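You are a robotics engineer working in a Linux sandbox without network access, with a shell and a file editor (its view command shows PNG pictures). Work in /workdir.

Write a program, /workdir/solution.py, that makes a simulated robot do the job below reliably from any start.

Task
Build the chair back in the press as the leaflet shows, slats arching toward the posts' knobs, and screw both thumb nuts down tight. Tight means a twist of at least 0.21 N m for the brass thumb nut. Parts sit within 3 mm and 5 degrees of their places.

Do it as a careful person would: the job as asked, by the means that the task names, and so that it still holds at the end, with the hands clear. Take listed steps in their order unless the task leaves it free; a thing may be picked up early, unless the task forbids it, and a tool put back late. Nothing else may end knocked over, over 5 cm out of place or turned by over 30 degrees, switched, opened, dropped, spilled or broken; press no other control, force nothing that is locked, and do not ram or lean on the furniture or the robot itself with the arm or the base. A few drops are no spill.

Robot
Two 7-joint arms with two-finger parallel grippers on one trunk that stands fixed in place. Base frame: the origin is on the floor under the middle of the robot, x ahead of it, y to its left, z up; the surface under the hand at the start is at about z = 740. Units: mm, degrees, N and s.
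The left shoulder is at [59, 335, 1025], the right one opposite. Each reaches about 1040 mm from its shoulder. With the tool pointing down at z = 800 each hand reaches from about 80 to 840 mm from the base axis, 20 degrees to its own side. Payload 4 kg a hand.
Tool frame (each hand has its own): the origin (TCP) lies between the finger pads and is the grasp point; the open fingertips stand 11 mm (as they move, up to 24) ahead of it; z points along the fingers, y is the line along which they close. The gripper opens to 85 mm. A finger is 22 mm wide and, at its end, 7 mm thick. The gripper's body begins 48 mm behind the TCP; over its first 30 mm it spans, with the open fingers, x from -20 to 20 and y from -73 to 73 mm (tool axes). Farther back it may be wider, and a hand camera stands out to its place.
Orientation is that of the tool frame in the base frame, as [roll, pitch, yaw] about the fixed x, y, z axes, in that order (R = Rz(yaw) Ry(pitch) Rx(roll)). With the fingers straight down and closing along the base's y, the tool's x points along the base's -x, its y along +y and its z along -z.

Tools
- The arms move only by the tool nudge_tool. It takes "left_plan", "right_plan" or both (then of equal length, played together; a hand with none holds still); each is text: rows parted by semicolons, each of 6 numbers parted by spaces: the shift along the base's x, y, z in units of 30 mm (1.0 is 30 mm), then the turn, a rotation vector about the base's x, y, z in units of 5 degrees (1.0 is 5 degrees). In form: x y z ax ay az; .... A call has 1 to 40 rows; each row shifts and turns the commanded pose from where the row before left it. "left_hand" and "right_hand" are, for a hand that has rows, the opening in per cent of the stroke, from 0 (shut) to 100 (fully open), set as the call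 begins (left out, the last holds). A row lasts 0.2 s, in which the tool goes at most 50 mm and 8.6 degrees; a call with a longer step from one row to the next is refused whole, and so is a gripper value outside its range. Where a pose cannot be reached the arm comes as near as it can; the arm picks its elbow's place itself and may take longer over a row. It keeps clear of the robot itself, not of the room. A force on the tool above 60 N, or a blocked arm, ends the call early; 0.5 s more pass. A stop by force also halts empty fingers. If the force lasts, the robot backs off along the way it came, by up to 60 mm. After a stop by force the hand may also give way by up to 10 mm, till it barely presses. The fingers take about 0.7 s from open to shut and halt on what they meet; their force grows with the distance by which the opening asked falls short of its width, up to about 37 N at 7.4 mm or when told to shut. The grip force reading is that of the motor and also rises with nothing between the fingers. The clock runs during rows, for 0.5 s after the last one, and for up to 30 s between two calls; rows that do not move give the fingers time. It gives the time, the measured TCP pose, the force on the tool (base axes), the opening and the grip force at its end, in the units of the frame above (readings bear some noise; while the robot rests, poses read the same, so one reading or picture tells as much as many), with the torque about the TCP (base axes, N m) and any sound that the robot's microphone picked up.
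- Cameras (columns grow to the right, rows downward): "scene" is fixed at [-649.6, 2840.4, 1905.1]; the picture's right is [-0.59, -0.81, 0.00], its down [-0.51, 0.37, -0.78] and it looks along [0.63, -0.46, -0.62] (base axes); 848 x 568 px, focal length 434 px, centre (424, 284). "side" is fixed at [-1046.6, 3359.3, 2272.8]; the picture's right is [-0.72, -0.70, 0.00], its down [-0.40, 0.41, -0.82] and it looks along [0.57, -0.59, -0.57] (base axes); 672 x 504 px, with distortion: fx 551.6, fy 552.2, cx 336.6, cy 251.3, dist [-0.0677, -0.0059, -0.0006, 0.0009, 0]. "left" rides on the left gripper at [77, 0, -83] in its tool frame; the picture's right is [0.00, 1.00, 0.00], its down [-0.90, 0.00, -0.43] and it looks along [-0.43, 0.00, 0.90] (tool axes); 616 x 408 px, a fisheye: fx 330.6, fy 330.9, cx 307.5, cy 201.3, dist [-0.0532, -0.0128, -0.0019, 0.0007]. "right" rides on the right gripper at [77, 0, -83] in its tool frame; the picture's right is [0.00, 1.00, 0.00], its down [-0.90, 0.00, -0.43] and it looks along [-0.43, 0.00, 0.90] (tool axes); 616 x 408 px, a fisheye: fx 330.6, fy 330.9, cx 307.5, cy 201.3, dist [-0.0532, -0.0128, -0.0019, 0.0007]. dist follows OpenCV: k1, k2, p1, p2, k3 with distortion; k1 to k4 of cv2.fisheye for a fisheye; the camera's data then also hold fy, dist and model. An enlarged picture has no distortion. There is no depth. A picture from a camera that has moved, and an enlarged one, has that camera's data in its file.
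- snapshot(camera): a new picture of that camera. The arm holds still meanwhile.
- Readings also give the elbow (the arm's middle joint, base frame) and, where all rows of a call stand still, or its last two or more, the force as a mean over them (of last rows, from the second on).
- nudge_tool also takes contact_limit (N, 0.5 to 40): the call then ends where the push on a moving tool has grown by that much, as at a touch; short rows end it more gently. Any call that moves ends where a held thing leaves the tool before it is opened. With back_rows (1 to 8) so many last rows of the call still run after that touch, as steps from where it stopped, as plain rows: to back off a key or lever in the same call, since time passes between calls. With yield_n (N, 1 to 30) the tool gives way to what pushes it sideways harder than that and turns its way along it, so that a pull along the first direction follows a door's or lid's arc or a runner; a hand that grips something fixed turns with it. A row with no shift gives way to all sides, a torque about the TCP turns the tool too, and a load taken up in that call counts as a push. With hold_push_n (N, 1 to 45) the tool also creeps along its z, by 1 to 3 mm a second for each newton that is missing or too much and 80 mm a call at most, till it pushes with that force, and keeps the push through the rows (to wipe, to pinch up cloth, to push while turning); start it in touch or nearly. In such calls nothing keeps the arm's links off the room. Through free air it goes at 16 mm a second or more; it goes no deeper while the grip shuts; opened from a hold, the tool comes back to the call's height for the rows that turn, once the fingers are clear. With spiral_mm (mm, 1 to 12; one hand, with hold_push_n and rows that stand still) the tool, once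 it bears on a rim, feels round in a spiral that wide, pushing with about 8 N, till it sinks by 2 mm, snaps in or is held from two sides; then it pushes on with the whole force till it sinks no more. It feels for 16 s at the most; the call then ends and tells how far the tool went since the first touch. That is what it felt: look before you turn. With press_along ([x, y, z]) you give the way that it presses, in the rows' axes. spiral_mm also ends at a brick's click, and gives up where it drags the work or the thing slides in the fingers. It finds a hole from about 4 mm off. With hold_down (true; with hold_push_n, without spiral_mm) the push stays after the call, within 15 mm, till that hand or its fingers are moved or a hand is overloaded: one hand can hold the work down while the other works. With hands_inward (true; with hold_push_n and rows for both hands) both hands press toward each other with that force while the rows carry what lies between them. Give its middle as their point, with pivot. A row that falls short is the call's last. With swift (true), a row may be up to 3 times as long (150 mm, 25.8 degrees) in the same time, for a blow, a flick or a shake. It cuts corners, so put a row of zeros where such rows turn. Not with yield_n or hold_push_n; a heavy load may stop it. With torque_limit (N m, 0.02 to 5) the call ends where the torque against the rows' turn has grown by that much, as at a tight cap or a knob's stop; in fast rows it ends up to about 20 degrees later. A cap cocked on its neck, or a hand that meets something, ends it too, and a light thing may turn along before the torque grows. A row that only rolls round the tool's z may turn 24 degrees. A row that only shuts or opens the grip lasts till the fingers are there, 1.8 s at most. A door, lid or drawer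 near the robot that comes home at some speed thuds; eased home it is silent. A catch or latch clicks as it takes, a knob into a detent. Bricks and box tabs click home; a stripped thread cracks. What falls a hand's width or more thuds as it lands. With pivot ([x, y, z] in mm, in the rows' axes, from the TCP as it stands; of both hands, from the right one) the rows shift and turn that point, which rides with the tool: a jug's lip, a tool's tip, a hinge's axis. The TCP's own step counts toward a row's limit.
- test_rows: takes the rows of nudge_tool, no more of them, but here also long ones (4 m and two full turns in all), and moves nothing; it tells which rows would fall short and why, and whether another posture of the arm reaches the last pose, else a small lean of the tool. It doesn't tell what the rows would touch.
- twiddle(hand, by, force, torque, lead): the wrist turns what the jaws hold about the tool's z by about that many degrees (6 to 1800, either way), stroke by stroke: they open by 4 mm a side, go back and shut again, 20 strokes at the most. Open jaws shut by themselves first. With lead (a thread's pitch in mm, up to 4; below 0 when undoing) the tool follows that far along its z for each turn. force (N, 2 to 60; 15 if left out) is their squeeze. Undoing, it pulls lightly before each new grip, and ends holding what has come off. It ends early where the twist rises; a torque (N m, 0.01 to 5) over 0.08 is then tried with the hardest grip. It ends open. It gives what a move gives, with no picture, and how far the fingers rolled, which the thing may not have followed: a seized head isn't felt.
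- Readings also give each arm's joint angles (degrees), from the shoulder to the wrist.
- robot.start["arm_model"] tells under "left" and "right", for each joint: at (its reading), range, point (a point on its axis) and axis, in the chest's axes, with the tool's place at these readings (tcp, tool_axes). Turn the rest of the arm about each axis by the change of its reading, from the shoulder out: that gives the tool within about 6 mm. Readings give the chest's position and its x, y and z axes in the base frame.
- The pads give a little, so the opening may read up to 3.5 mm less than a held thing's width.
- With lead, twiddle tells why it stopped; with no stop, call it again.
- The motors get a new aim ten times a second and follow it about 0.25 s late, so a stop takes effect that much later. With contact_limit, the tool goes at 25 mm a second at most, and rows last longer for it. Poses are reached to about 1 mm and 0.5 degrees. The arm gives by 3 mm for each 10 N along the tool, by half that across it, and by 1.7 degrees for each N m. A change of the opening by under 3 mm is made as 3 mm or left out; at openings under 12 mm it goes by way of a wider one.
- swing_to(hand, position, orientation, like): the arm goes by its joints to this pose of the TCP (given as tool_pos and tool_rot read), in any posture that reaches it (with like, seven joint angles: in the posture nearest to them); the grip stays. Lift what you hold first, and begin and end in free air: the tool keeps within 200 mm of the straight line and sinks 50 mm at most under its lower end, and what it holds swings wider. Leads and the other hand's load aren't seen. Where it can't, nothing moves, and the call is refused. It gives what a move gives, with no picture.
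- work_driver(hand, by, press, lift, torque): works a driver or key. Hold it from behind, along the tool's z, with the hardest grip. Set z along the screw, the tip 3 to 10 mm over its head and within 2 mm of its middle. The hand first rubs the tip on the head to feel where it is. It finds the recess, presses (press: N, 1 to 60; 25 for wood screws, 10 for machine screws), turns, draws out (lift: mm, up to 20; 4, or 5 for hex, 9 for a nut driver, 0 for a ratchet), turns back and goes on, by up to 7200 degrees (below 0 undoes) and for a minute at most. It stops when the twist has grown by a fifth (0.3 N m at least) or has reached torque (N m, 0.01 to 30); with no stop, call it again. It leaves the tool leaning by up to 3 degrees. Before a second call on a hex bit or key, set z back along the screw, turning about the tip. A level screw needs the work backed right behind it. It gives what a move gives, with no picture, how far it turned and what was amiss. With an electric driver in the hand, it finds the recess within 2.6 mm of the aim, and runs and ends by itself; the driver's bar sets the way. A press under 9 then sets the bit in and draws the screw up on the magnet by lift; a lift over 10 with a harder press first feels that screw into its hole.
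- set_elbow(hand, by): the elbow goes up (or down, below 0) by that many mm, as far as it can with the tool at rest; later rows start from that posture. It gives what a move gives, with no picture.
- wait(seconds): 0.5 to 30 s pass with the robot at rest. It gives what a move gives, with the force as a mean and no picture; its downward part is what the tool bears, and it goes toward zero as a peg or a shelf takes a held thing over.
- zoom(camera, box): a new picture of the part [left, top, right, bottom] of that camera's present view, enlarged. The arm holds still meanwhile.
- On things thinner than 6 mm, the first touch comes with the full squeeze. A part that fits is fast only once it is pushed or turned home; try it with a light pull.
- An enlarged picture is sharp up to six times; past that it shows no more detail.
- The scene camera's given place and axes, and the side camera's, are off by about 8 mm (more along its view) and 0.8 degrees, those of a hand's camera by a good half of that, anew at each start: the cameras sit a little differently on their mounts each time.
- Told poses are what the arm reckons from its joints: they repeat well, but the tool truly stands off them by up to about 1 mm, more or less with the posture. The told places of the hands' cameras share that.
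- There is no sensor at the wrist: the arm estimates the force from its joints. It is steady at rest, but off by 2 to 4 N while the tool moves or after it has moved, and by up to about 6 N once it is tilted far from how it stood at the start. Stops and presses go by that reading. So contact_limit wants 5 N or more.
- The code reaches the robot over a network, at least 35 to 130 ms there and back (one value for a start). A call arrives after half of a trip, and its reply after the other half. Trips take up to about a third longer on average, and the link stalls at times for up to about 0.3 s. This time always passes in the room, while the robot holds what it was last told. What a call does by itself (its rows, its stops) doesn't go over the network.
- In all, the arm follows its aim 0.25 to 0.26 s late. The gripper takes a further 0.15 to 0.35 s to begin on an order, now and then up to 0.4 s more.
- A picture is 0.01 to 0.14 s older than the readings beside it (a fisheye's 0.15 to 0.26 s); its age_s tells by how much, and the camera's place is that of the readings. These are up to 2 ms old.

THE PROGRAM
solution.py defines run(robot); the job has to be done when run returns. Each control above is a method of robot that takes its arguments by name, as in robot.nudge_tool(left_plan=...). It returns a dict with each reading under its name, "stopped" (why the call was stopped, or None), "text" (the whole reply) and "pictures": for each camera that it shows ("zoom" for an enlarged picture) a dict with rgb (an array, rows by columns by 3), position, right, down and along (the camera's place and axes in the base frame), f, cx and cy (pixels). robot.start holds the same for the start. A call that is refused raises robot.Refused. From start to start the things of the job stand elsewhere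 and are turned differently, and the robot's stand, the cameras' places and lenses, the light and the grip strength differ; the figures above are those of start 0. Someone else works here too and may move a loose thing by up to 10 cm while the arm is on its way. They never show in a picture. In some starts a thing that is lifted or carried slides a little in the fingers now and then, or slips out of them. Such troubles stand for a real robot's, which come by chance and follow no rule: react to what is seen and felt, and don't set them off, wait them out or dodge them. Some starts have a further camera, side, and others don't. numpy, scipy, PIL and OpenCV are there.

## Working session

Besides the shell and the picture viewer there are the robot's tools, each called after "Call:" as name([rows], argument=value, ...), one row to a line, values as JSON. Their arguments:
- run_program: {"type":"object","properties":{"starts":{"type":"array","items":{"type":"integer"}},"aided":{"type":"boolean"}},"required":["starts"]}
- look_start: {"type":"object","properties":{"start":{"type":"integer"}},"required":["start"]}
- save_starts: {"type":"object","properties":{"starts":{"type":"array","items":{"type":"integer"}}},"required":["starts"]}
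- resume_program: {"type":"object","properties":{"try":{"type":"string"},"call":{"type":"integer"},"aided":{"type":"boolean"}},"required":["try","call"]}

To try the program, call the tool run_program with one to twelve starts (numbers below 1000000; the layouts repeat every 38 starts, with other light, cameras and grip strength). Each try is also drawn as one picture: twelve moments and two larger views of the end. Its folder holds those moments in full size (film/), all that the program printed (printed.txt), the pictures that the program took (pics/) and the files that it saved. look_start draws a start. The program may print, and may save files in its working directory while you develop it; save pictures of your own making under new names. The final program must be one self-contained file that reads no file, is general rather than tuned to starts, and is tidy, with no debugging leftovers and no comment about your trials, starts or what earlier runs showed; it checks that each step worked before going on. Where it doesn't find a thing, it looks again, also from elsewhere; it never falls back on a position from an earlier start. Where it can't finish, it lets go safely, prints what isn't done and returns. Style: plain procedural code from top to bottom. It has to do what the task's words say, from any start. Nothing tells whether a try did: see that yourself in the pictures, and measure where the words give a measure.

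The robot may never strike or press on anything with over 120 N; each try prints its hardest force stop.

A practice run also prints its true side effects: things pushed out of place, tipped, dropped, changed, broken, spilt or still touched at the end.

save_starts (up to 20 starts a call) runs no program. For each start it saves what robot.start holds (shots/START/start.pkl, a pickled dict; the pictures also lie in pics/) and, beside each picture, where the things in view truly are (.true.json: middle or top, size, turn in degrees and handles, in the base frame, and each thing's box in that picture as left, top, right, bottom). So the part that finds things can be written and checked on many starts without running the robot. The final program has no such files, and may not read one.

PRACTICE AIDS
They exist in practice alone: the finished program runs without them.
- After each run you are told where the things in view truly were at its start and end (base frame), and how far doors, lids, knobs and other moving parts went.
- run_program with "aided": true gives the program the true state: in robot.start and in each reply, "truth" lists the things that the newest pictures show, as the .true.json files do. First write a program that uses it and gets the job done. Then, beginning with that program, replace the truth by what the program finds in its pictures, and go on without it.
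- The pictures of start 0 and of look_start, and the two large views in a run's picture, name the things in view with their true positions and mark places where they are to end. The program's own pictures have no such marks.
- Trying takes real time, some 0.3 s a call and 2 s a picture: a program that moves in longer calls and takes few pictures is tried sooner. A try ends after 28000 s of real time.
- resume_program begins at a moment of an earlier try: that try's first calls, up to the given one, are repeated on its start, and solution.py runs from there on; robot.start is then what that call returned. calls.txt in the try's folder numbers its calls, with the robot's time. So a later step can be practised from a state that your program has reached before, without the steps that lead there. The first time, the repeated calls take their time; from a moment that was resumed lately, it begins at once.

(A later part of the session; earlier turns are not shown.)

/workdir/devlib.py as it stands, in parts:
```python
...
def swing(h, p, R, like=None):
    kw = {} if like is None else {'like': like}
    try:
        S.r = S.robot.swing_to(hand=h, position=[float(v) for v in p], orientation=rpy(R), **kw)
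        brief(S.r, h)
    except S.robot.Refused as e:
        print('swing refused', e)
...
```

View /workdir/v/b.png

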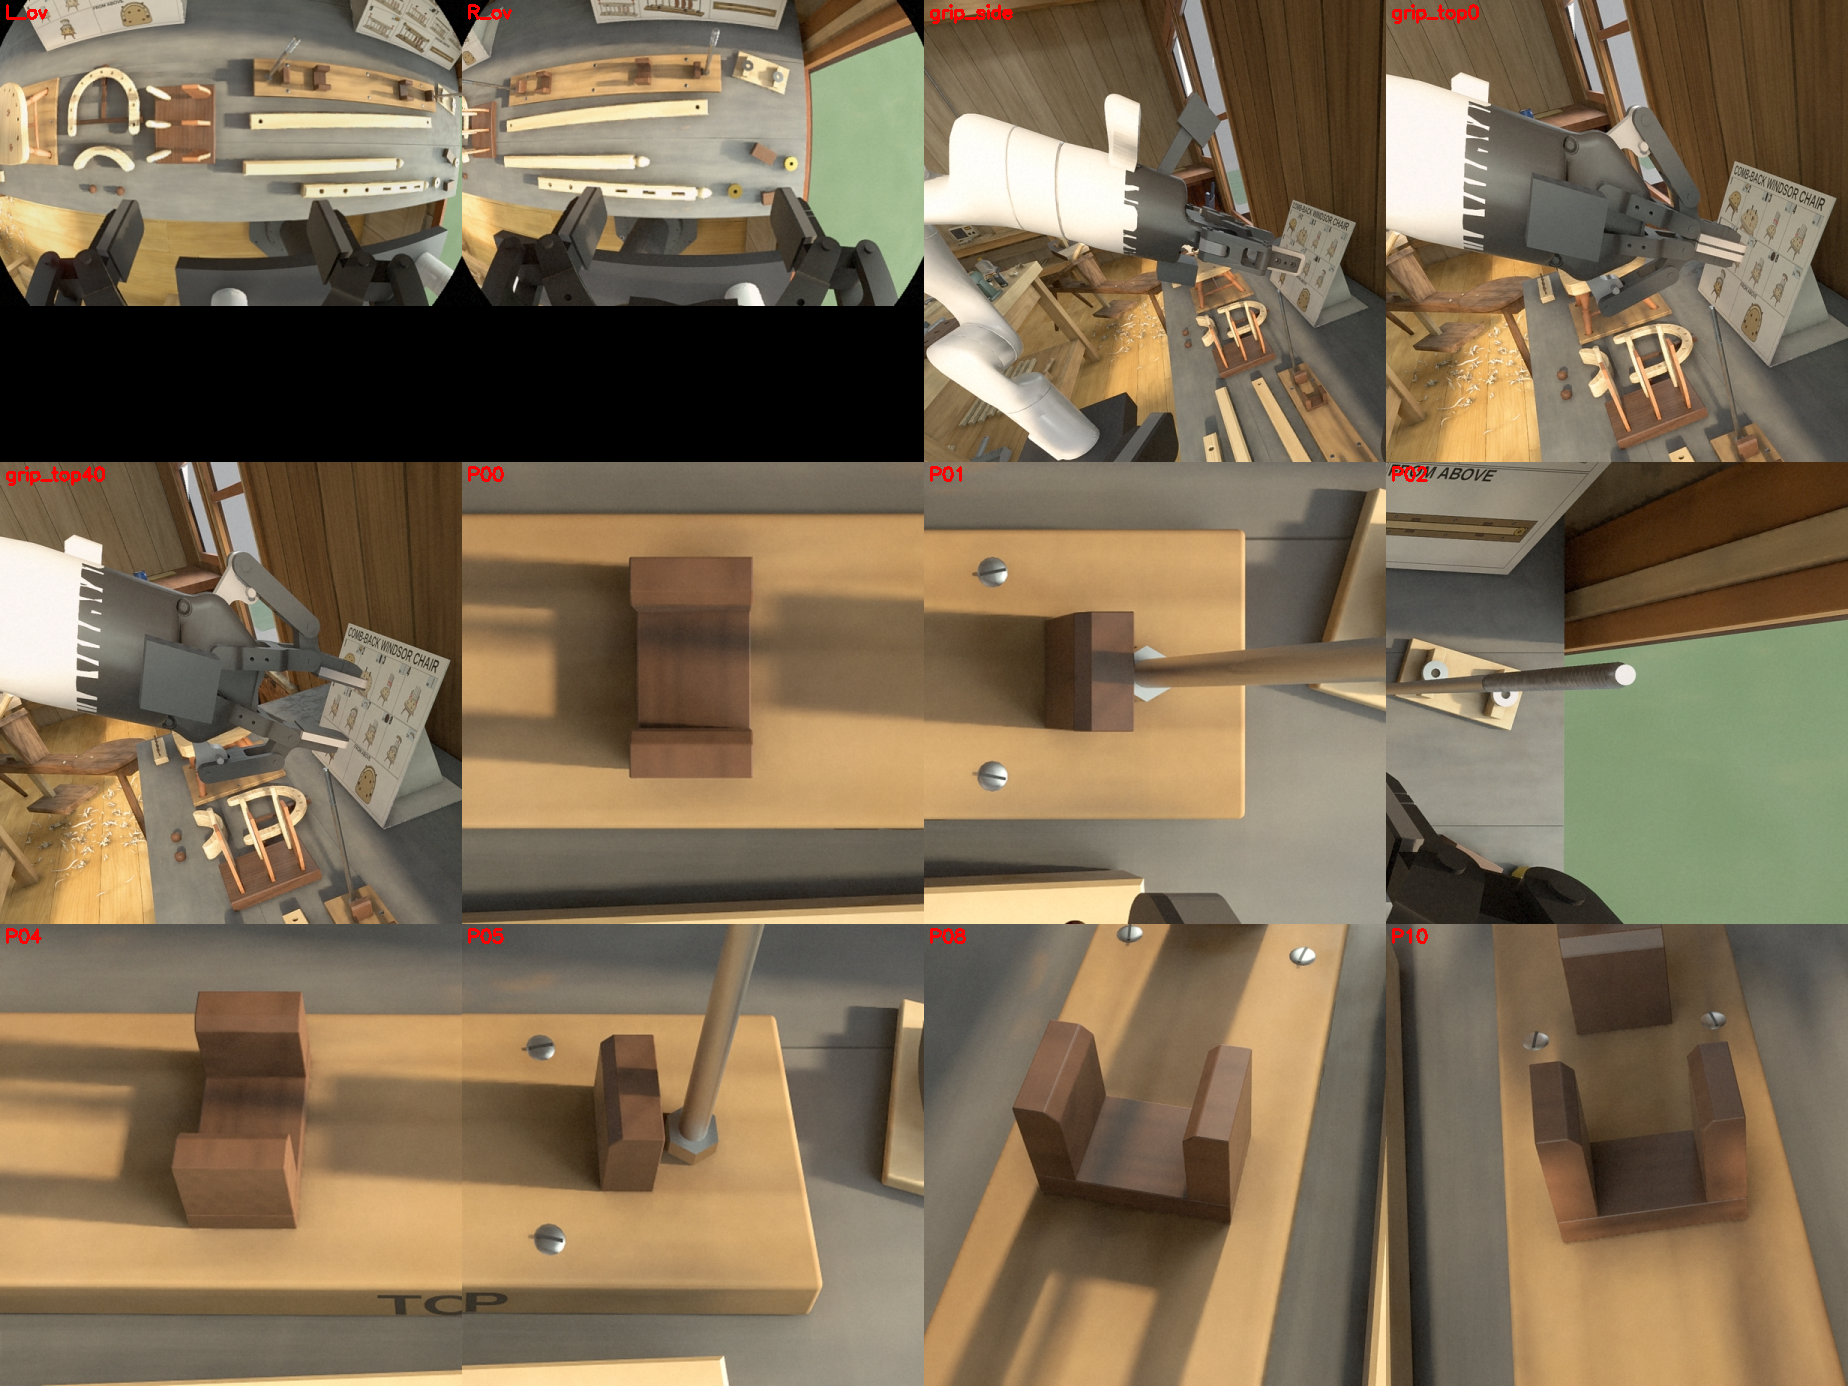

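View /workdir/v/a.png

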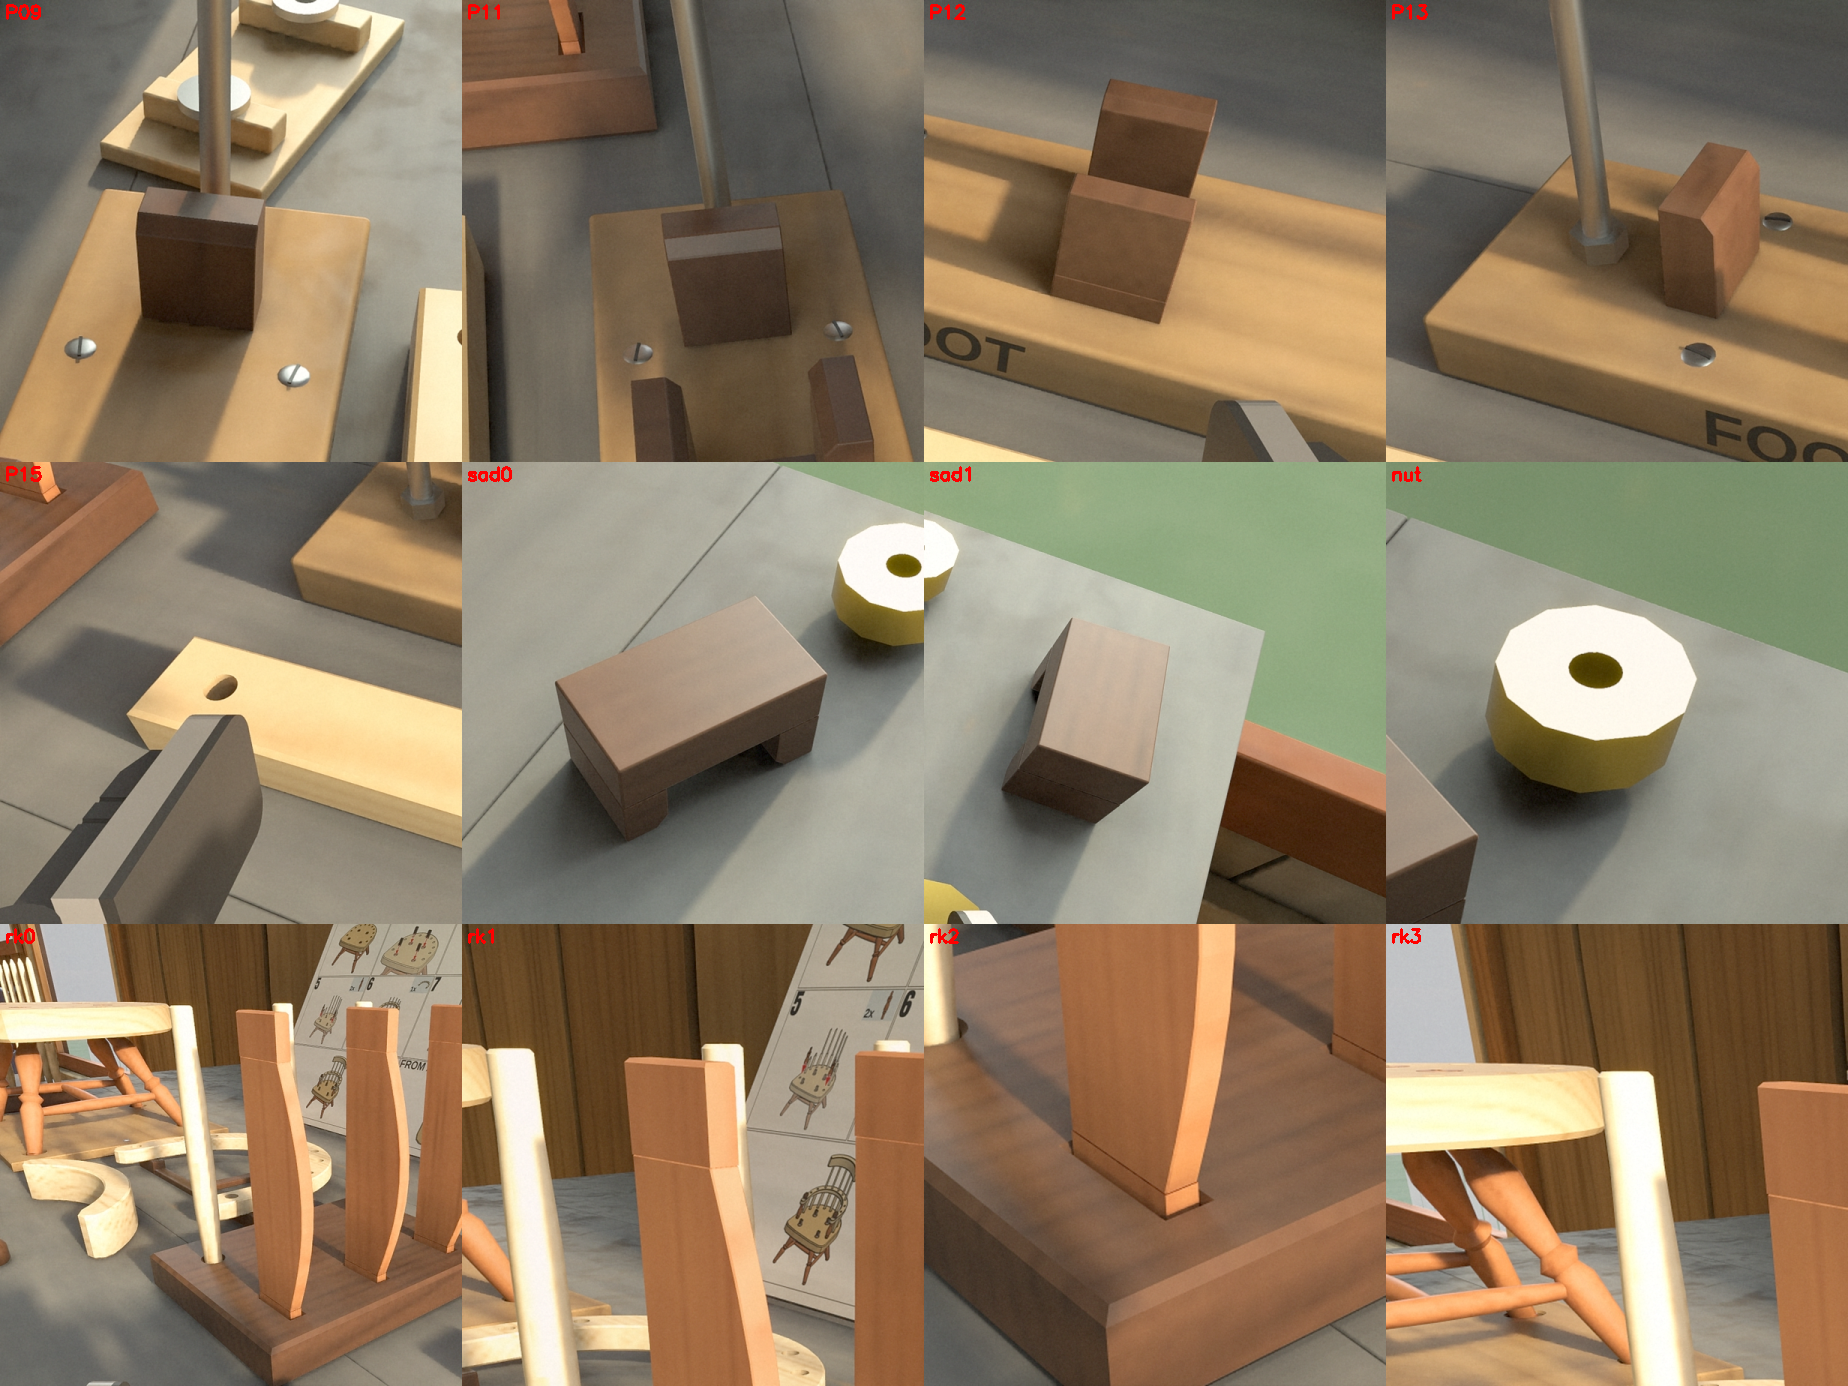

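```bash
mkdir -p /workdir/src; cd /workdir; cat > src/a_geom.py <<'E'
import itertools

import cv2
import numpy as np
from scipy.ndimage import gaussian_filter1d
from scipy.spatial import ConvexHull
from scipy.spatial.transform import Rotation

# ---------------------------------------------------------------- poses (4x4, mm and degrees)

UP = np.array([0.0, 0.0, 1.0])


def frame(at=(0, 0, 0), turn=(0, 0, 0)):
    pose = np.eye(4)
    pose[:3, :3] = Rotation.from_rotvec(np.radians(turn)).as_matrix()
    pose[:3, 3] = at
    return pose


def shift(x=0.0, y=0.0, z=0.0):
    return frame((x, y, z))


def turn(x=0.0, y=0.0, z=0.0):
    return frame(turn=(x, y, z))


def inv(pose):
    return np.linalg.inv(pose)


def apply(pose, points):
    return np.asarray(points, float) @ pose[:3, :3].T + pose[:3, 3]


def nudged(pose, step):
    """The pose shifted by step[:3] and turned about its origin by step[3:], both in base axes."""
    out = turn(*step[3:]) @ pose
    out[:3, 3] = pose[:3, 3] + step[:3]
    return out


def gap(start, end):
    """The step that takes one pose to another."""
    spin = Rotation.from_matrix(end[:3, :3] @ start[:3, :3].T).as_rotvec(degrees=True)
    return np.r_[end[:3, 3] - start[:3, 3], spin]


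def size(vector):
    return float(np.linalg.norm(vector))


def unit(vectors):
    vectors = np.asarray(vectors, float)
    return vectors / np.maximum(np.linalg.norm(vectors, axis=-1, keepdims=True), 1e-9)


def yaw_of(pose):
    return float(np.degrees(np.arctan2(pose[1, 0], pose[0, 0])))


def tilt_of(pose):
    return float(np.degrees(np.arccos(np.clip(pose[2, 2], -1, 1))))


def aim(at, heading, pitch):
    """A tool pose whose fingers point `pitch` off straight down toward `heading`, camera on top."""
    return frame(at) @ turn(z=heading) @ turn(y=-pitch) @ turn(x=180)


# ---------------------------------------------------------------- shapes of the parts


def box(x0, x1, y0, y1, z0, z1):
    return np.array(list(itertools.product((x0, x1), (y0, y1), (z0, z1))), float)


def ring(radius, z, x=0.0, y=0.0, sides=24):
    angle = np.arange(sides) * 2 * np.pi / sides
    return np.c_[x + radius * np.cos(angle), y + radius * np.sin(angle), np.full(sides, z)]


def lathe(profile, x=0.0, y=0.0, sides=24):
    return np.vstack([ring(radius, z, x, y, sides) for radius, z in profile])


def rectangle(half_x, half_y, z, x=0.0, y=0.0):
    return np.array([[x + a * half_x, y + b * half_y, z] for a, b in ((1, 1), (-1, 1), (-1, -1), (1, -1))])


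def shape(solids, marks=(), spacing=2.0):
    """A part made of convex solids (point sets) and marks (closed lines on upward faces).

    Its edges are kept as sample points, each with the edge's direction and the normals of the two
    faces that meet there."""
    planes, edges = [], []
    for points in solids:
        hull = ConvexHull(points)
        planes.append(np.unique(hull.equations.round(6), axis=0))
        for face, (corners, neighbours) in enumerate(zip(hull.simplices, hull.neighbors)):
            for k, other in enumerate(neighbours):
                one, two = hull.equations[face, :3], hull.equations[other, :3]
                if other > face and one @ two < 0.99995:
                    edges.append((points[corners[k - 1]], points[corners[k - 2]], one, two, one @ two < 0.88))
    for line in marks:
        edges += [(a, b, UP, UP, True) for a, b in zip(line, np.roll(line, 1, axis=0))]
    rows = []
    for a, b, one, two, sharp in edges:
        length = size(b - a)
        count = int(np.clip(round(length / spacing), 1, 12 + length / spacing / 3))
        rows += [np.r_[a + (b - a) * (k + 0.5) / count, (b - a) / length, one, two, sharp] for k in range(count)]
    rows = np.array(rows)
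    return {"solids": solids, "planes": planes, "points": rows[:, :3], "along": rows[:, 3:6],
            "one": rows[:, 6:9], "two": rows[:, 9:12], "sharp": rows[:, 12] > 0}
E
cat > src/c_fit.py <<'E'
# ---------------------------------------------------------------- fitting shapes to pictures

MOUNT_ERROR = {"left": np.zeros(6), "right": np.zeros(6)}


def camera_of(shot, error=None):
    """The true pose of the camera that took a picture: x to the right, y down, z along its view."""
    error = MOUNT_ERROR[shot["hand"]] if error is None else error
    return shot["told"] @ frame(error[:3], error[3:])


def project(shot, points, error=None):
    local = apply(inv(camera_of(shot, error)), points)
    if shot.get("model") != "fisheye":
        return local[..., :2] / np.maximum(local[..., 2:], 1.0) * shot["f"] + (shot["cx"], shot["cy"])
    radius = np.maximum(np.hypot(local[..., 0], local[..., 1]), 1e-9)
    angle = np.minimum(np.arctan2(radius, local[..., 2]), 1.5)
    bent = angle * np.polyval(np.r_[shot["dist"][::-1], 1.0], angle ** 2)
    return local[..., :2] * (bent / radius)[..., None] * (shot["f"], shot["fy"]) + (shot["cx"], shot["cy"])


def hidden(points, eye, things):
    """Which of the points cannot be seen from the eye for the things (shape, pose) in between."""
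    out = np.zeros(len(points), bool)
    starts = points + 3.0 * unit(eye - points)
    for part, pose in things:
        back = inv(pose)
        start, end = apply(back, starts), apply(back, eye)
        for planes in part["planes"]:
            near = start @ planes[:, :3].T + planes[:, 3] + 0.05
            far = end @ planes[:, :3].T + planes[:, 3] + 0.05
            cross = near / np.where(np.abs(near - far) < 1e-9, 1e-9, near - far)
            enter = np.where(near > 0, np.where(far > 0, 2.0, cross), 0.0).max(axis=1)
            leave = np.where((near <= 0) & (far > 0), cross, 1.0).min(axis=1)
            out |= enter < leave
    return out


def visible_edges(part, pose, shot, others):
    """Indices of the part's edge samples that should show in the picture."""
    eye = camera_of(shot)[:3, 3]
    view = unit(apply(inv(pose), eye) - part["points"])
    one, two = (view * part["one"]).sum(axis=1), (view * part["two"]).sum(axis=1)
    outline = (one > 0) != (two > 0)
    crease = part["sharp"] & (np.minimum(one, two) > 0.12)
    index = np.flatnonzero((outline | crease) & (np.abs((view * part["along"]).sum(axis=1)) < 0.995))
    points = apply(pose, part["points"][index])
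    pixels = project(shot, points)
    inside = ((pixels > 3) & (pixels < np.array(shot["rgb"].shape[1::-1]) - 4)).all(axis=1)
    inside &= apply(inv(camera_of(shot)), points)[:, 2] > 20
    index, points = index[inside], points[inside]
    return index[~hidden(points, eye, [(part, pose)] + list(others) + shot["blocks"])]


def edge_profiles(part, pose, shot, others, reach):
    """How much the picture looks like an edge at offsets (mm) across each visible edge sample."""
    index = visible_edges(part, pose, shot, others)
    if len(index) < 3:
        return None
    points = apply(pose, part["points"][index])
    pixels = project(shot, points)
    along = unit(project(shot, points + 0.3 * part["along"][index] @ pose[:3, :3].T) - pixels)
    across = along[:, ::-1] * (1, -1)
    ray = points - camera_of(shot)[:3, 3]
    aside = unit(np.cross(ray, part["along"][index] @ pose[:3, :3].T))
    scale = np.abs(((project(shot, points + aside) - pixels) * across).sum(axis=1))
    pitch = max(0.7 / np.median(scale), reach / 60)
    offsets = np.arange(-np.ceil(reach / pitch) - 4, np.ceil(reach / pitch) + 5) * pitch
    line = pixels[:, None] + across[:, None] * (offsets[None] * scale[:, None])[..., None]
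    colour = 0.0
    for slide in (-1.2, -0.6, 0.0, 0.6, 1.2):
        spot = (line + along[:, None] * np.maximum(1.0, 0.5 * scale)[:, None, None] * slide).astype(np.float32)
        colour = colour + cv2.remap(shot["tone"], spot[..., 0], spot[..., 1], cv2.INTER_LINEAR,
                                    borderMode=cv2.BORDER_REPLICATE) / 5
    slope = np.linalg.norm(gaussian_filter1d(colour, 1.2, axis=1, order=1), axis=2)
    peak = (slope[:, 1:-1] > slope[:, :-2]) & (slope[:, 1:-1] >= slope[:, 2:])
    rows, columns = np.nonzero(peak)
    before, here, after = (slope[rows, columns + k] for k in range(3))
    where = offsets[columns + 1] + pitch * 0.5 * (before - after) / (before - 2 * here + after)
    strength = here ** 2 / (here ** 2 + 0.03 ** 2)
    keep = strength > 0.05
    return {"shot": shot, "local": part["points"][index], "pixels": pixels, "across": across / scale[:, None],
            "rows": rows[keep], "where": where[keep], "strength": strength[keep], "pitch": pitch}


def offsets_of(profile, pose, error=None):
    """How far (mm) each sample would move across its edge with the part at this pose."""
    moved = project(profile["shot"], apply(pose, profile["local"]), error) - profile["pixels"]
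    return (moved * profile["across"]).sum(axis=1)


def pull_of(profile, offsets, width):
    """For each sample, the way to the best edge near its offset and how much that edge counts."""
    away = profile["where"] - offsets[profile["rows"]]
    weight = profile["strength"] * np.exp(-0.5 * (away / max(width, 0.8 * profile["pitch"])) ** 2)
    order = np.argsort(weight)
    way, best = np.zeros(len(offsets)), np.zeros(len(offsets))
    way[profile["rows"][order]], best[profile["rows"][order]] = away[order], weight[order]
    return way, best


def scan(profiles, slopes, steps, width):
    """The edge support at each of many small steps of the pose."""
    support = np.zeros(len(steps))
    for profile, slope in zip(profiles, slopes):
        cell = max(width, profile["pitch"]) / 2
        half = int(np.abs(profile["where"]).max(initial=1.0) / cell) + 6
        table = np.zeros((len(slope), 2 * half + 1), np.float32)
        for k in range(-4, 5):
            column = np.round(profile["where"] / cell).astype(int) + k
            value = profile["strength"] * np.exp(-0.125 * (column - profile["where"] / cell) ** 2)
            np.maximum.at(table, (profile["rows"], column + half), value)
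        some = np.arange(0, len(slope), 1 + len(slope) // 400)
        column = np.clip(np.round(slope[some] @ steps.T / cell).astype(int) + half, 0, 2 * half)
        support += table[some[:, None], column].sum(axis=0) * len(slope) / len(some)
    return support


def fit(part, pose, shots, free, others=(), scanned=3):
    """Fit a part's pose to pictures; gives the pose and the share of its edges that were found.

    `free` holds the ways in which the pose may be off: rows of shift and turn in base axes, each
    as long as the largest error expected. The first `scanned` of them are searched through."""
    free = np.array(free, float)
    total, found = np.zeros(len(free)), 0.0
    for width in (None, 0.6, 0.35, 0.2):
        reach = 2.5
        if width is None:
            corners = np.vstack(part["solids"])
            spans = np.array([np.linalg.norm(apply(nudged(pose, way), corners) - apply(pose, corners), axis=1).max()
                              for way in free[:scanned]])
            reach = max(reach, size(spans))
        profiles = [p for p in (edge_profiles(part, pose, shot, others, reach) for shot in shots) if p]
        if not profiles:
            return pose, 0.0
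        slopes = [np.array([offsets_of(p, nudged(pose, 0.01 * way)) * 100 for way in free]).T for p in profiles]
        step = np.zeros(len(free))
        if width is None:
            width = max(0.5, float(spans.prod() / 1200) ** (1 / scanned))
            axes = [np.linspace(-1, 1, 2 * int(np.ceil(span / width)) + 1) for span in spans]
            steps = np.zeros((int(np.prod([len(a) for a in axes])), len(free)))
            steps[:, :scanned] = np.array(np.meshgrid(*axes)).reshape(scanned, -1).T
            support = scan(profiles, slopes, steps, width)
            step = steps[np.argmax(support * (1 - 0.03 * (steps ** 2).sum(axis=1)))]
        for _ in range(6):
            pulls = [pull_of(p, slope @ step, width) for p, slope in zip(profiles, slopes)]
            way, weight = np.hstack([w for w, _ in pulls]), np.hstack([w for _, w in pulls])
            slope = np.vstack(slopes)
            step = step + np.linalg.solve(slope.T @ (slope * weight[:, None]) + 2 * np.eye(len(free)),
                                          slope.T @ (way * weight) - 2 * (total + step))
        pose, total, found = nudged(pose, step @ free), total + step, float(weight.mean())
    return pose, found


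def as_shot(picture, hand, blocks=()):
    shot = dict(picture, hand=hand, blocks=list(blocks), told=np.eye(4))
    axes = np.array([picture["right"], picture["down"], picture["along"]], float).T
    shot["told"][:3, :3] = Rotation.from_matrix(axes).as_matrix()
    shot["told"][:3, 3] = picture["position"]
    shot["tone"] = np.log(cv2.GaussianBlur(picture["rgb"].astype(np.float32), (0, 0), 0.6) + 25.0)
    return shot
E
cat > dv.py <<'E'
import pickle,glob,sys,os
def load(files):
    g={}
    exec('\n'.join(open(f).read() for f in files),g)
    return g
def draw(g,shot,things,sc=1,others=(),gam=.8):
    import numpy as np,cv2
    im=(255*(shot['rgb'][...,::-1]/255.)**gam).astype(np.uint8)
    im=cv2.resize(im,None,fx=sc,fy=sc,interpolation=cv2.INTER_CUBIC)
    for k,(part,pose) in enumerate(things):
        idx=g['visible_edges'](part,pose,shot,[t for j,t in enumerate(things) if j!=k]+list(others))
        uv=(g['project'](shot,g['apply'](pose,part['points'][idx]))+.5)*sc-.5
        for u in uv: cv2.circle(im,(int(u[0]*16),int(u[1]*16)),int(12*max(1,sc*.6)),(255,0,0) if k%2==0 else (0,200,0),-1,cv2.LINE_AA,4)
    return im
def sheet(ims,cols,name='v/a.png',sc=1):
    import numpy as np,cv2
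    h=max(i.shape[0] for i in ims); w=max(i.shape[1] for i in ims)
    ims=[np.pad(i,((0,h-i.shape[0]),(0,w-i.shape[1]),(0,0))) for i in ims]
    while len(ims)%cols: ims.append(ims[0]*0)
    m=np.vstack([np.hstack(ims[i:i+cols]) for i in range(0,len(ims),cols)])
    if sc!=1: m=cv2.resize(m,None,fx=sc,fy=sc,interpolation=cv2.INTER_AREA)
    cv2.imwrite(name,m)
E
cat > geo1.py <<'E'
from dv import *
g=load(['src/a_geom.py','src/c_fit.py']); globals().update(g)
def press(d):
    S=[box(-d['bw'],d['bw'],-d['bl'],d['bl'],0,d['bh'])]
    h=d['bh']
    for y in (d['c0'],d['c1']):
        S.append(box(-d['cw'],d['cw'],y-d['cl'],y+d['cl'],h,d['cf']))
        for s in (1,-1):
            S.append(np.array([[s*x,yy,z] for yy in (y-d['cl'],y+d['cl']) for x,z in ((d['cg'],d['cf']),(d['cw'],d['cf']),(d['cw'],d['ch']),(d['cg']+d['cc'],d['ch']),(d['cg'],d['ch']-d['cc']))]))
    for y,s in ((d['s0'],-1),(d['s1'],1)):
        S.append(np.array([[x,y+s*t,z] for x in (-d['sw'],d['sw']) for t,z in ((0,h),(d['st'],h),(d['st'],d['sh']),(d['sc'],d['sh']),(0,d['sh']-d['sc']))]))
    for y in (-d['r'],d['r']):
        S.append(lathe([(4,h+5),(4,d['rh']-1.2),(2.8,d['rh'])],0,y))
    return shape(S)
d=dict(bw=40,bl=270,bh=20,c0=-114,c1=130,cw=25.5,cl=14,cf=26,cg=14.5,ch=50,cc=3,s0=-217,s1=199,sw=15,st=13,sh=50,sc=3,r=240,rh=258)
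L=lambda r,n: as_shot(pickle.load(open(f'runs/00{r}_start0/{n}.pkl','rb')),'right')
shots=[L(4,n) for n in ['pr0','pr1','wash','pr2','pr3']]+[L(5,'P%02d'%k) for k in [0,1,2,3,4,5,8,9,10,11,12,13]]+[as_shot(pickle.load(open('runs/003_start0/p01_zoom.pkl','rb')),'right')]
if __name__=='__main__':
    P=press(d); T=shift(600,10,740); ims=[]
    for s in shots:
        T1,q=fit(P,T,[s],[[8,0,0,0,0,0],[0,8,0,0,0,0],[0,0,6,0,0,0]]); print(T1[:3,3].round(1),round(q,2)); ims.append(draw(g,s,[(P,T1)]))
    sheet([ims[k] for k in (0,3,9,10,11,12,13,16,17)],3)
E
time python3 geo1.py
```

```text
[600.4  11.4 741.1] 0.37
[601.6   8.  732.9] 0.48
[598.   12.8 738.2] 0.57
[601.4  12.7 736.2] 0.36
[601.3  11.2 737.6] 0.41
[606.3  10.5 735.9] 0.73
[605.5  13.5 739.2] 0.51
[605.6  16.7 734.3] 0.52
[604.9  10.  735.9] 0.91
[602.7   9.9 745.1] 0.29
[601.3  13.9 745.1] 0.46
[606.    6.  741.8] 0.34
[604.6  10.9 740.8] 0.59
[602.9  15.2 739.6] 0.46
[601.9  13.8 738.7] 0.39
[606.2  12.  738.2] 0.34
[600.5  12.3 743.3] 0.33
[601.4   7.  739.3] 0.32
real	0m1.776s
user	0m2.576s
sys	0m0.310s
```

View /workdir/v/a.png

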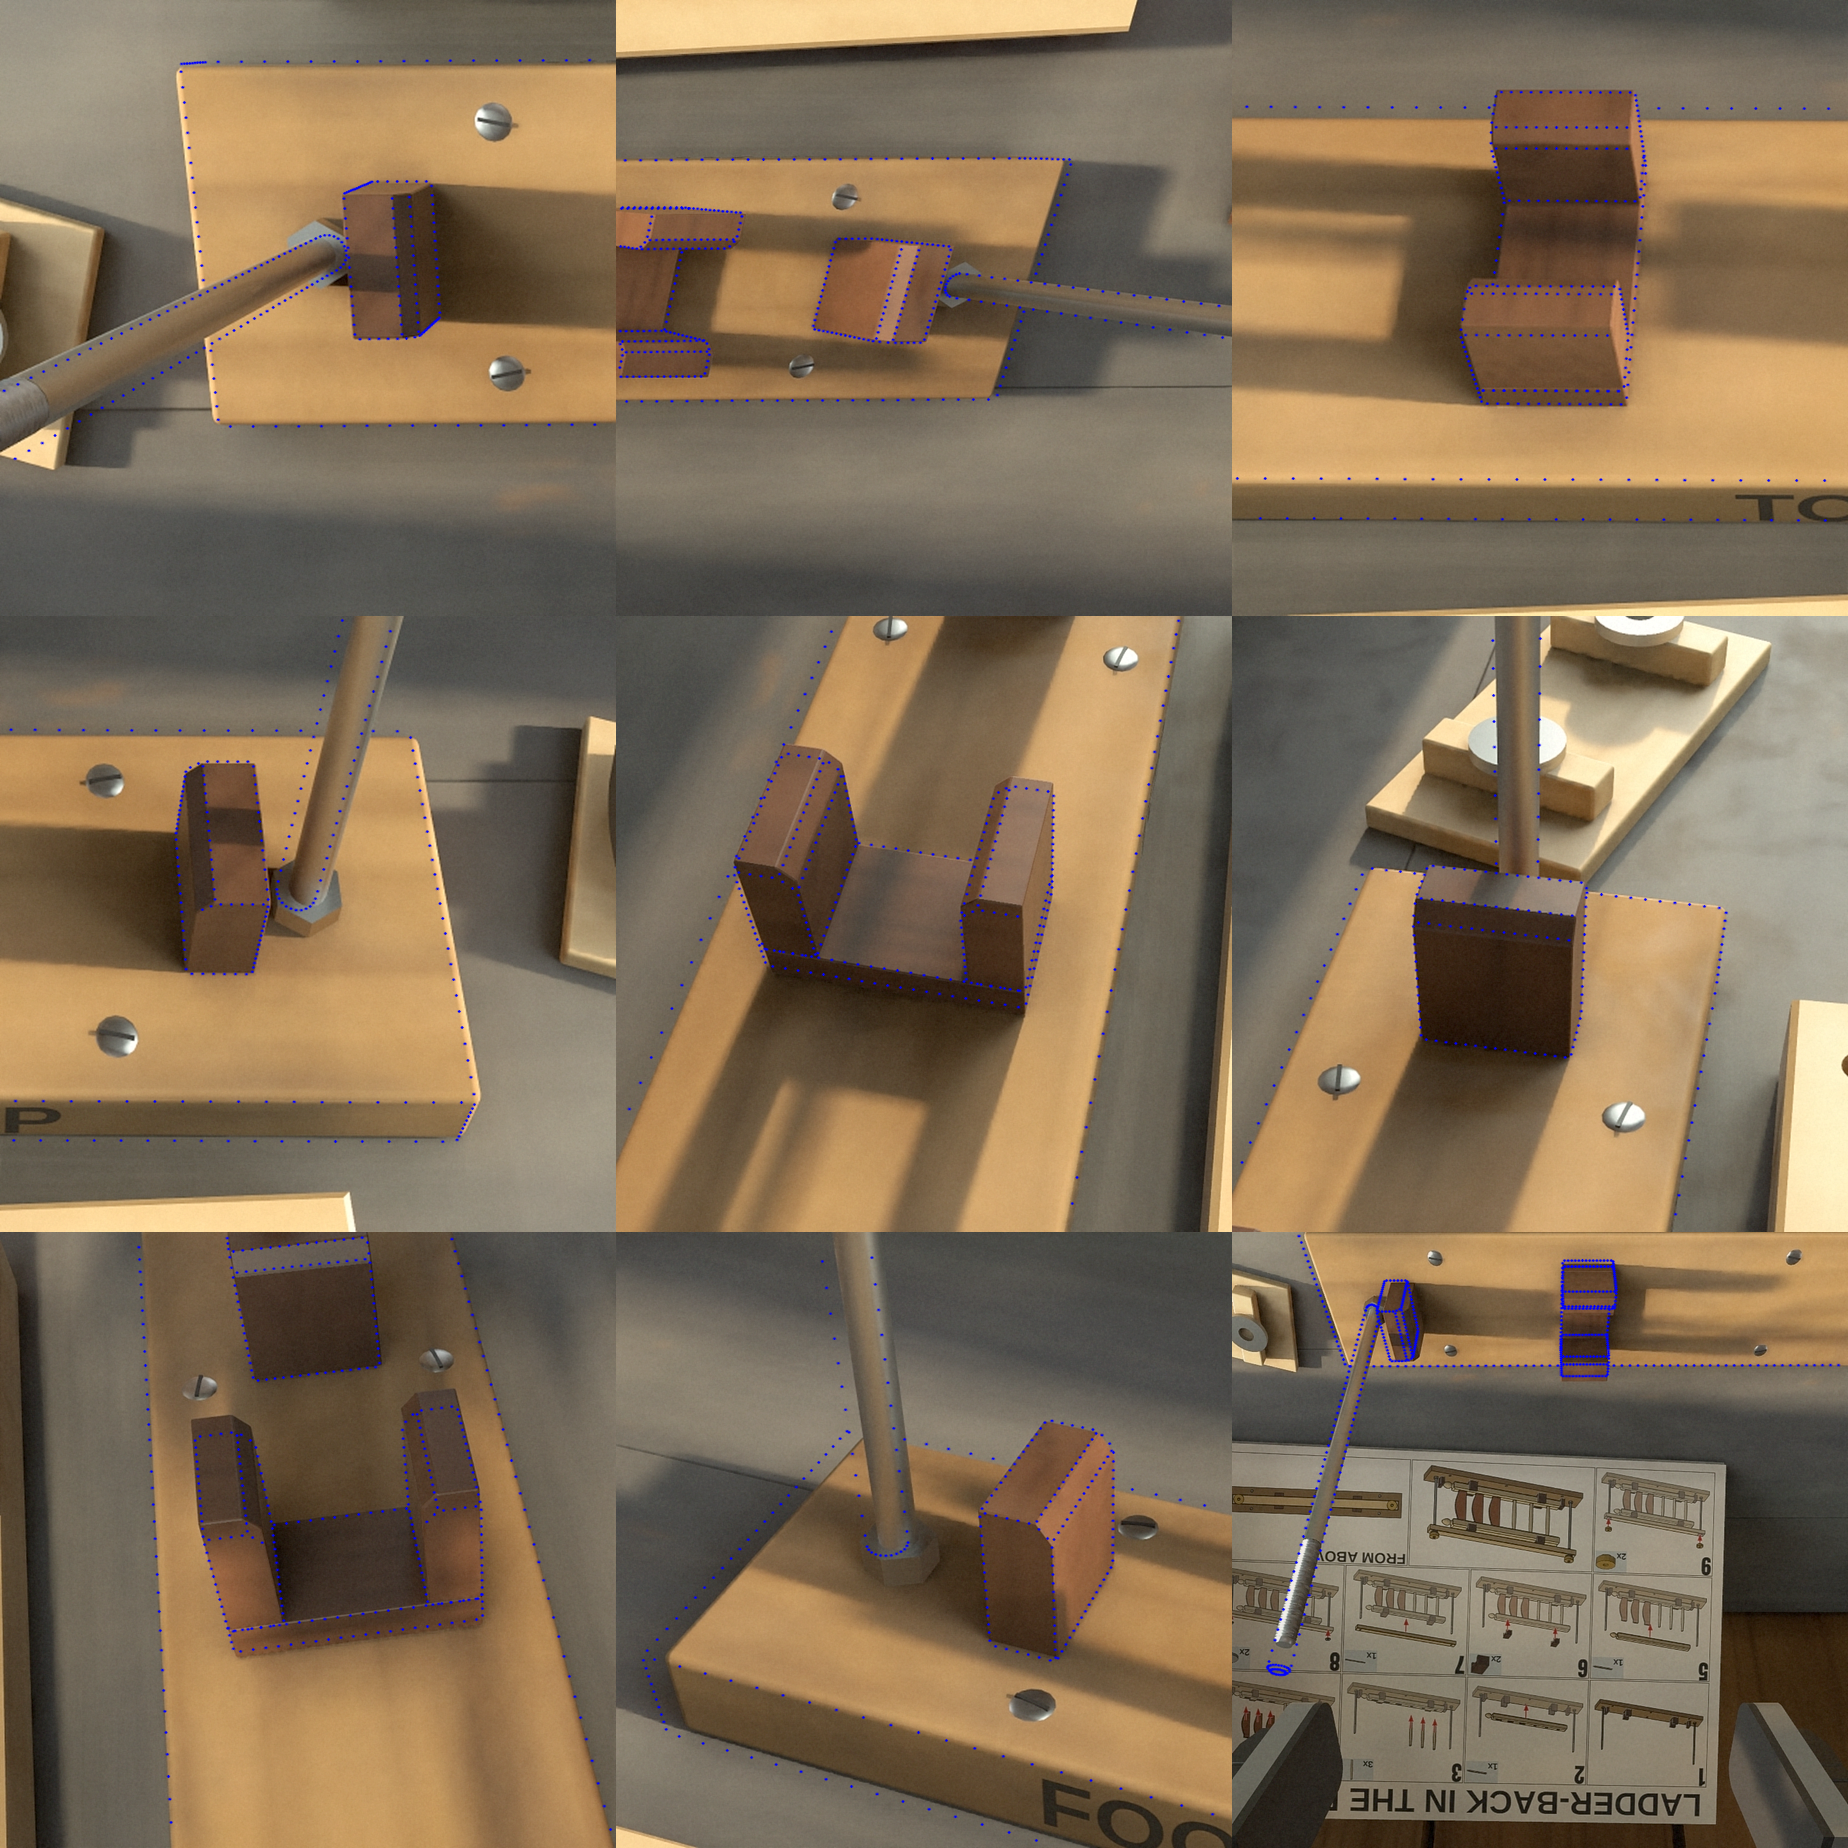

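```bash
cd /workdir; cat > dimfit.py <<'E'
from dv import *
g=load(['src/a_geom.py','src/c_fit.py']); globals().update(g)
from scipy.spatial import cKDTree
def key(P): return np.c_[P['points'],np.abs(P['along'])*3,(P['one']+P['two'])*3]
def dimfit(build,d,poses,shots,names,widths,mount=False,pose_sig=(5,5,5,.02,.02,1),shot_sig=.4,others=(),verbose=True):
    # poses: list of instances; shots: list of (shot, instance)
    nd=len(names); npz=len(poses); ns=len(shots); N=nd+6*npz+6+6*ns
    sig=np.r_[np.full(nd,3.),np.tile(pose_sig,npz),([4,4,4,.5,.5,.5] if mount else [1e-4]*6),np.tile([shot_sig]*3+[shot_sig/8]*3,ns)]
    serr=np.zeros((ns,6))
    for w in widths:
        P=build(d); dP=[]
        for n in names:
            Q=build(dict(d,**{n:d[n]+.02})); dist,j=cKDTree(key(Q)).query(key(P)); v=(Q['points'][j]-P['points']); v-= (v*P['along']).sum(1)[:,None]*P['along']; v/=.02; v[np.linalg.norm(v,axis=1)>3]=0; dP.append(v)
        tree=cKDTree(P['points']); data=[]
        for k,(s,i) in enumerate(shots):
            s=dict(s,told=nudged(s['told'],serr[k])); T=poses[i]
            p=edge_profiles(P,T,s,others,max(2.5,3*w))
            if p is None: continue
            idx=visible_edges(P,T,s,others); J=np.zeros((len(idx),N)); e0=MOUNT_ERROR[s['hand']]
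            for a in range(nd): J[:,a]=offsets_of(dict(p,local=p['local']+dP[a][idx]*.01),T)*100
            for a in range(6):
                e=np.eye(6)[a]*.01
                J[:,nd+6*i+a]=offsets_of(p,nudged(T,e))*100
                J[:,nd+6*npz+a]=offsets_of(p,T,e0+e)*100
                J[:,nd+6*npz+6+6*k+a]=offsets_of(dict(p,shot=dict(s,told=nudged(s['told'],e))),T)*100
            data.append((p,J))
        x=np.zeros(N); x0=np.r_[np.zeros(nd+6*npz),MOUNT_ERROR[shots[0][0]['hand']]*mount,serr.ravel()]
        for it in range(8):
            H=np.diag(1/sig**2); b=-(x+x0)/sig**2; qs=[]
            for p,J in data:
                way,wt=pull_of(p,J@x,w); H=H+J.T@(J*wt[:,None]); b=b+J.T@(way*wt); qs.append(wt.mean())
            x+=np.linalg.solve(H,b)
        for a,n in enumerate(names): d[n]+=x[a]
        for i in range(npz): poses[i]=nudged(poses[i],x[nd+6*i:nd+6*i+6])
        MOUNT_ERROR[shots[0][0]['hand']]+=x[nd+6*npz:nd+6*npz+6]; serr+=x[-6*ns:].reshape(ns,6)
    np.set_printoptions(precision=2,suppress=True,linewidth=170)
    if verbose:
        print({k:round(float(v),2) for k,v in d.items()}); print('mount',MOUNT_ERROR[shots[0][0]['hand']]); print('q',np.array(qs))
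        for T in poses: print(gap(np.eye(4),T))
        print('shot err',np.abs(serr).max(0))
    return [dict(s,told=nudged(s['told'],serr[k])) for k,(s,i) in enumerate(shots)]
L=lambda r,n,h='right': as_shot(pickle.load(open(glob.glob(f'runs/{r:03d}_*/{n}.pkl')[0],'rb')),h)
E
cat > geo2.py <<'E'
from dimfit import *
import geo1
d=dict(geo1.d,bh=18,cf=24,ch=51,sh=49,rh=250,bw=39.5)
shots=[L(4,n) for n in ['pr0','pr1','wash','pr2','pr3']]+[L(5,'P%02d'%k) for k in [0,1,2,3,4,5,8,9,10,11,12,13]]+[L(3,'p01_zoom')]
poses=[shift(603,11,740)]
dimfit(geo1.press,d,poses,[(s,0) for s in shots],[],[3,3,2,2],True,pose_sig=(5,5,.01,.001,.001,1),shot_sig=.2)
ss=dimfit(geo1.press,d,poses,[(s,0) for s in shots],list(d),[2,1.5,1,1,.7,.5,.4,.3,.3],True,pose_sig=(5,5,.01,.001,.001,1))
P=geo1.press(d)
sheet([draw(g,ss[k],[(P,poses[0])]) for k in (2,7,10,13,16,17)],3)
E
time python3 geo2.py
```

```text
{'bw': 39.5, 'bl': 270.0, 'bh': 18.0, 'c0': -114.0, 'c1': 130.0, 'cw': 25.5, 'cl': 14.0, 'cf': 24.0, 'cg': 14.5, 'ch': 51.0, 'cc': 3.0, 's0': -217.0, 's1': 199.0, 'sw': 15.0, 'st': 13.0, 'sh': 49.0, 'sc': 3.0, 'r': 240.0, 'rh': 250.0}
mount [ 3.65  5.79 -0.42  0.55 -0.38 -0.12]
q [0.85 0.85 0.93 0.82 0.81 0.87 0.89 0.92 0.94 0.79 0.86 0.89 0.88 0.86 0.84 0.8  0.8  0.83]
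[602.91  10.05 740.01   0.    -0.    -0.03]
shot err [0.76 0.93 0.74 0.06 0.1  0.09]
{'bw': 39.47, 'bl': 269.35, 'bh': 18.66, 'c0': -114.6, 'c1': 130.42, 'cw': 25.02, 'cl': 13.73, 'cf': 26.92, 'cg': 14.36, 'ch': 53.96, 'cc': 2.96, 's0': -214.24, 's1': 200.9, 'sw': 14.92, 'st': 13.92, 'sh': 48.53, 'sc': 3.4, 'r': 240.08, 'rh': 247.13}
mount [ 2.49  3.76  0.32  0.27 -0.19 -0.01]
q [0.73 0.7  0.78 0.73 0.72 0.76 0.83 0.78 0.82 0.63 0.72 0.78 0.73 0.78 0.73 0.73 0.63 0.62]
[603.05   9.36 740.     0.    -0.    -0.01]
shot err [0.72 0.32 0.42 0.04 0.07 0.05]
real	0m11.676s
user	0m13.401s
sys	0m0.208s
```

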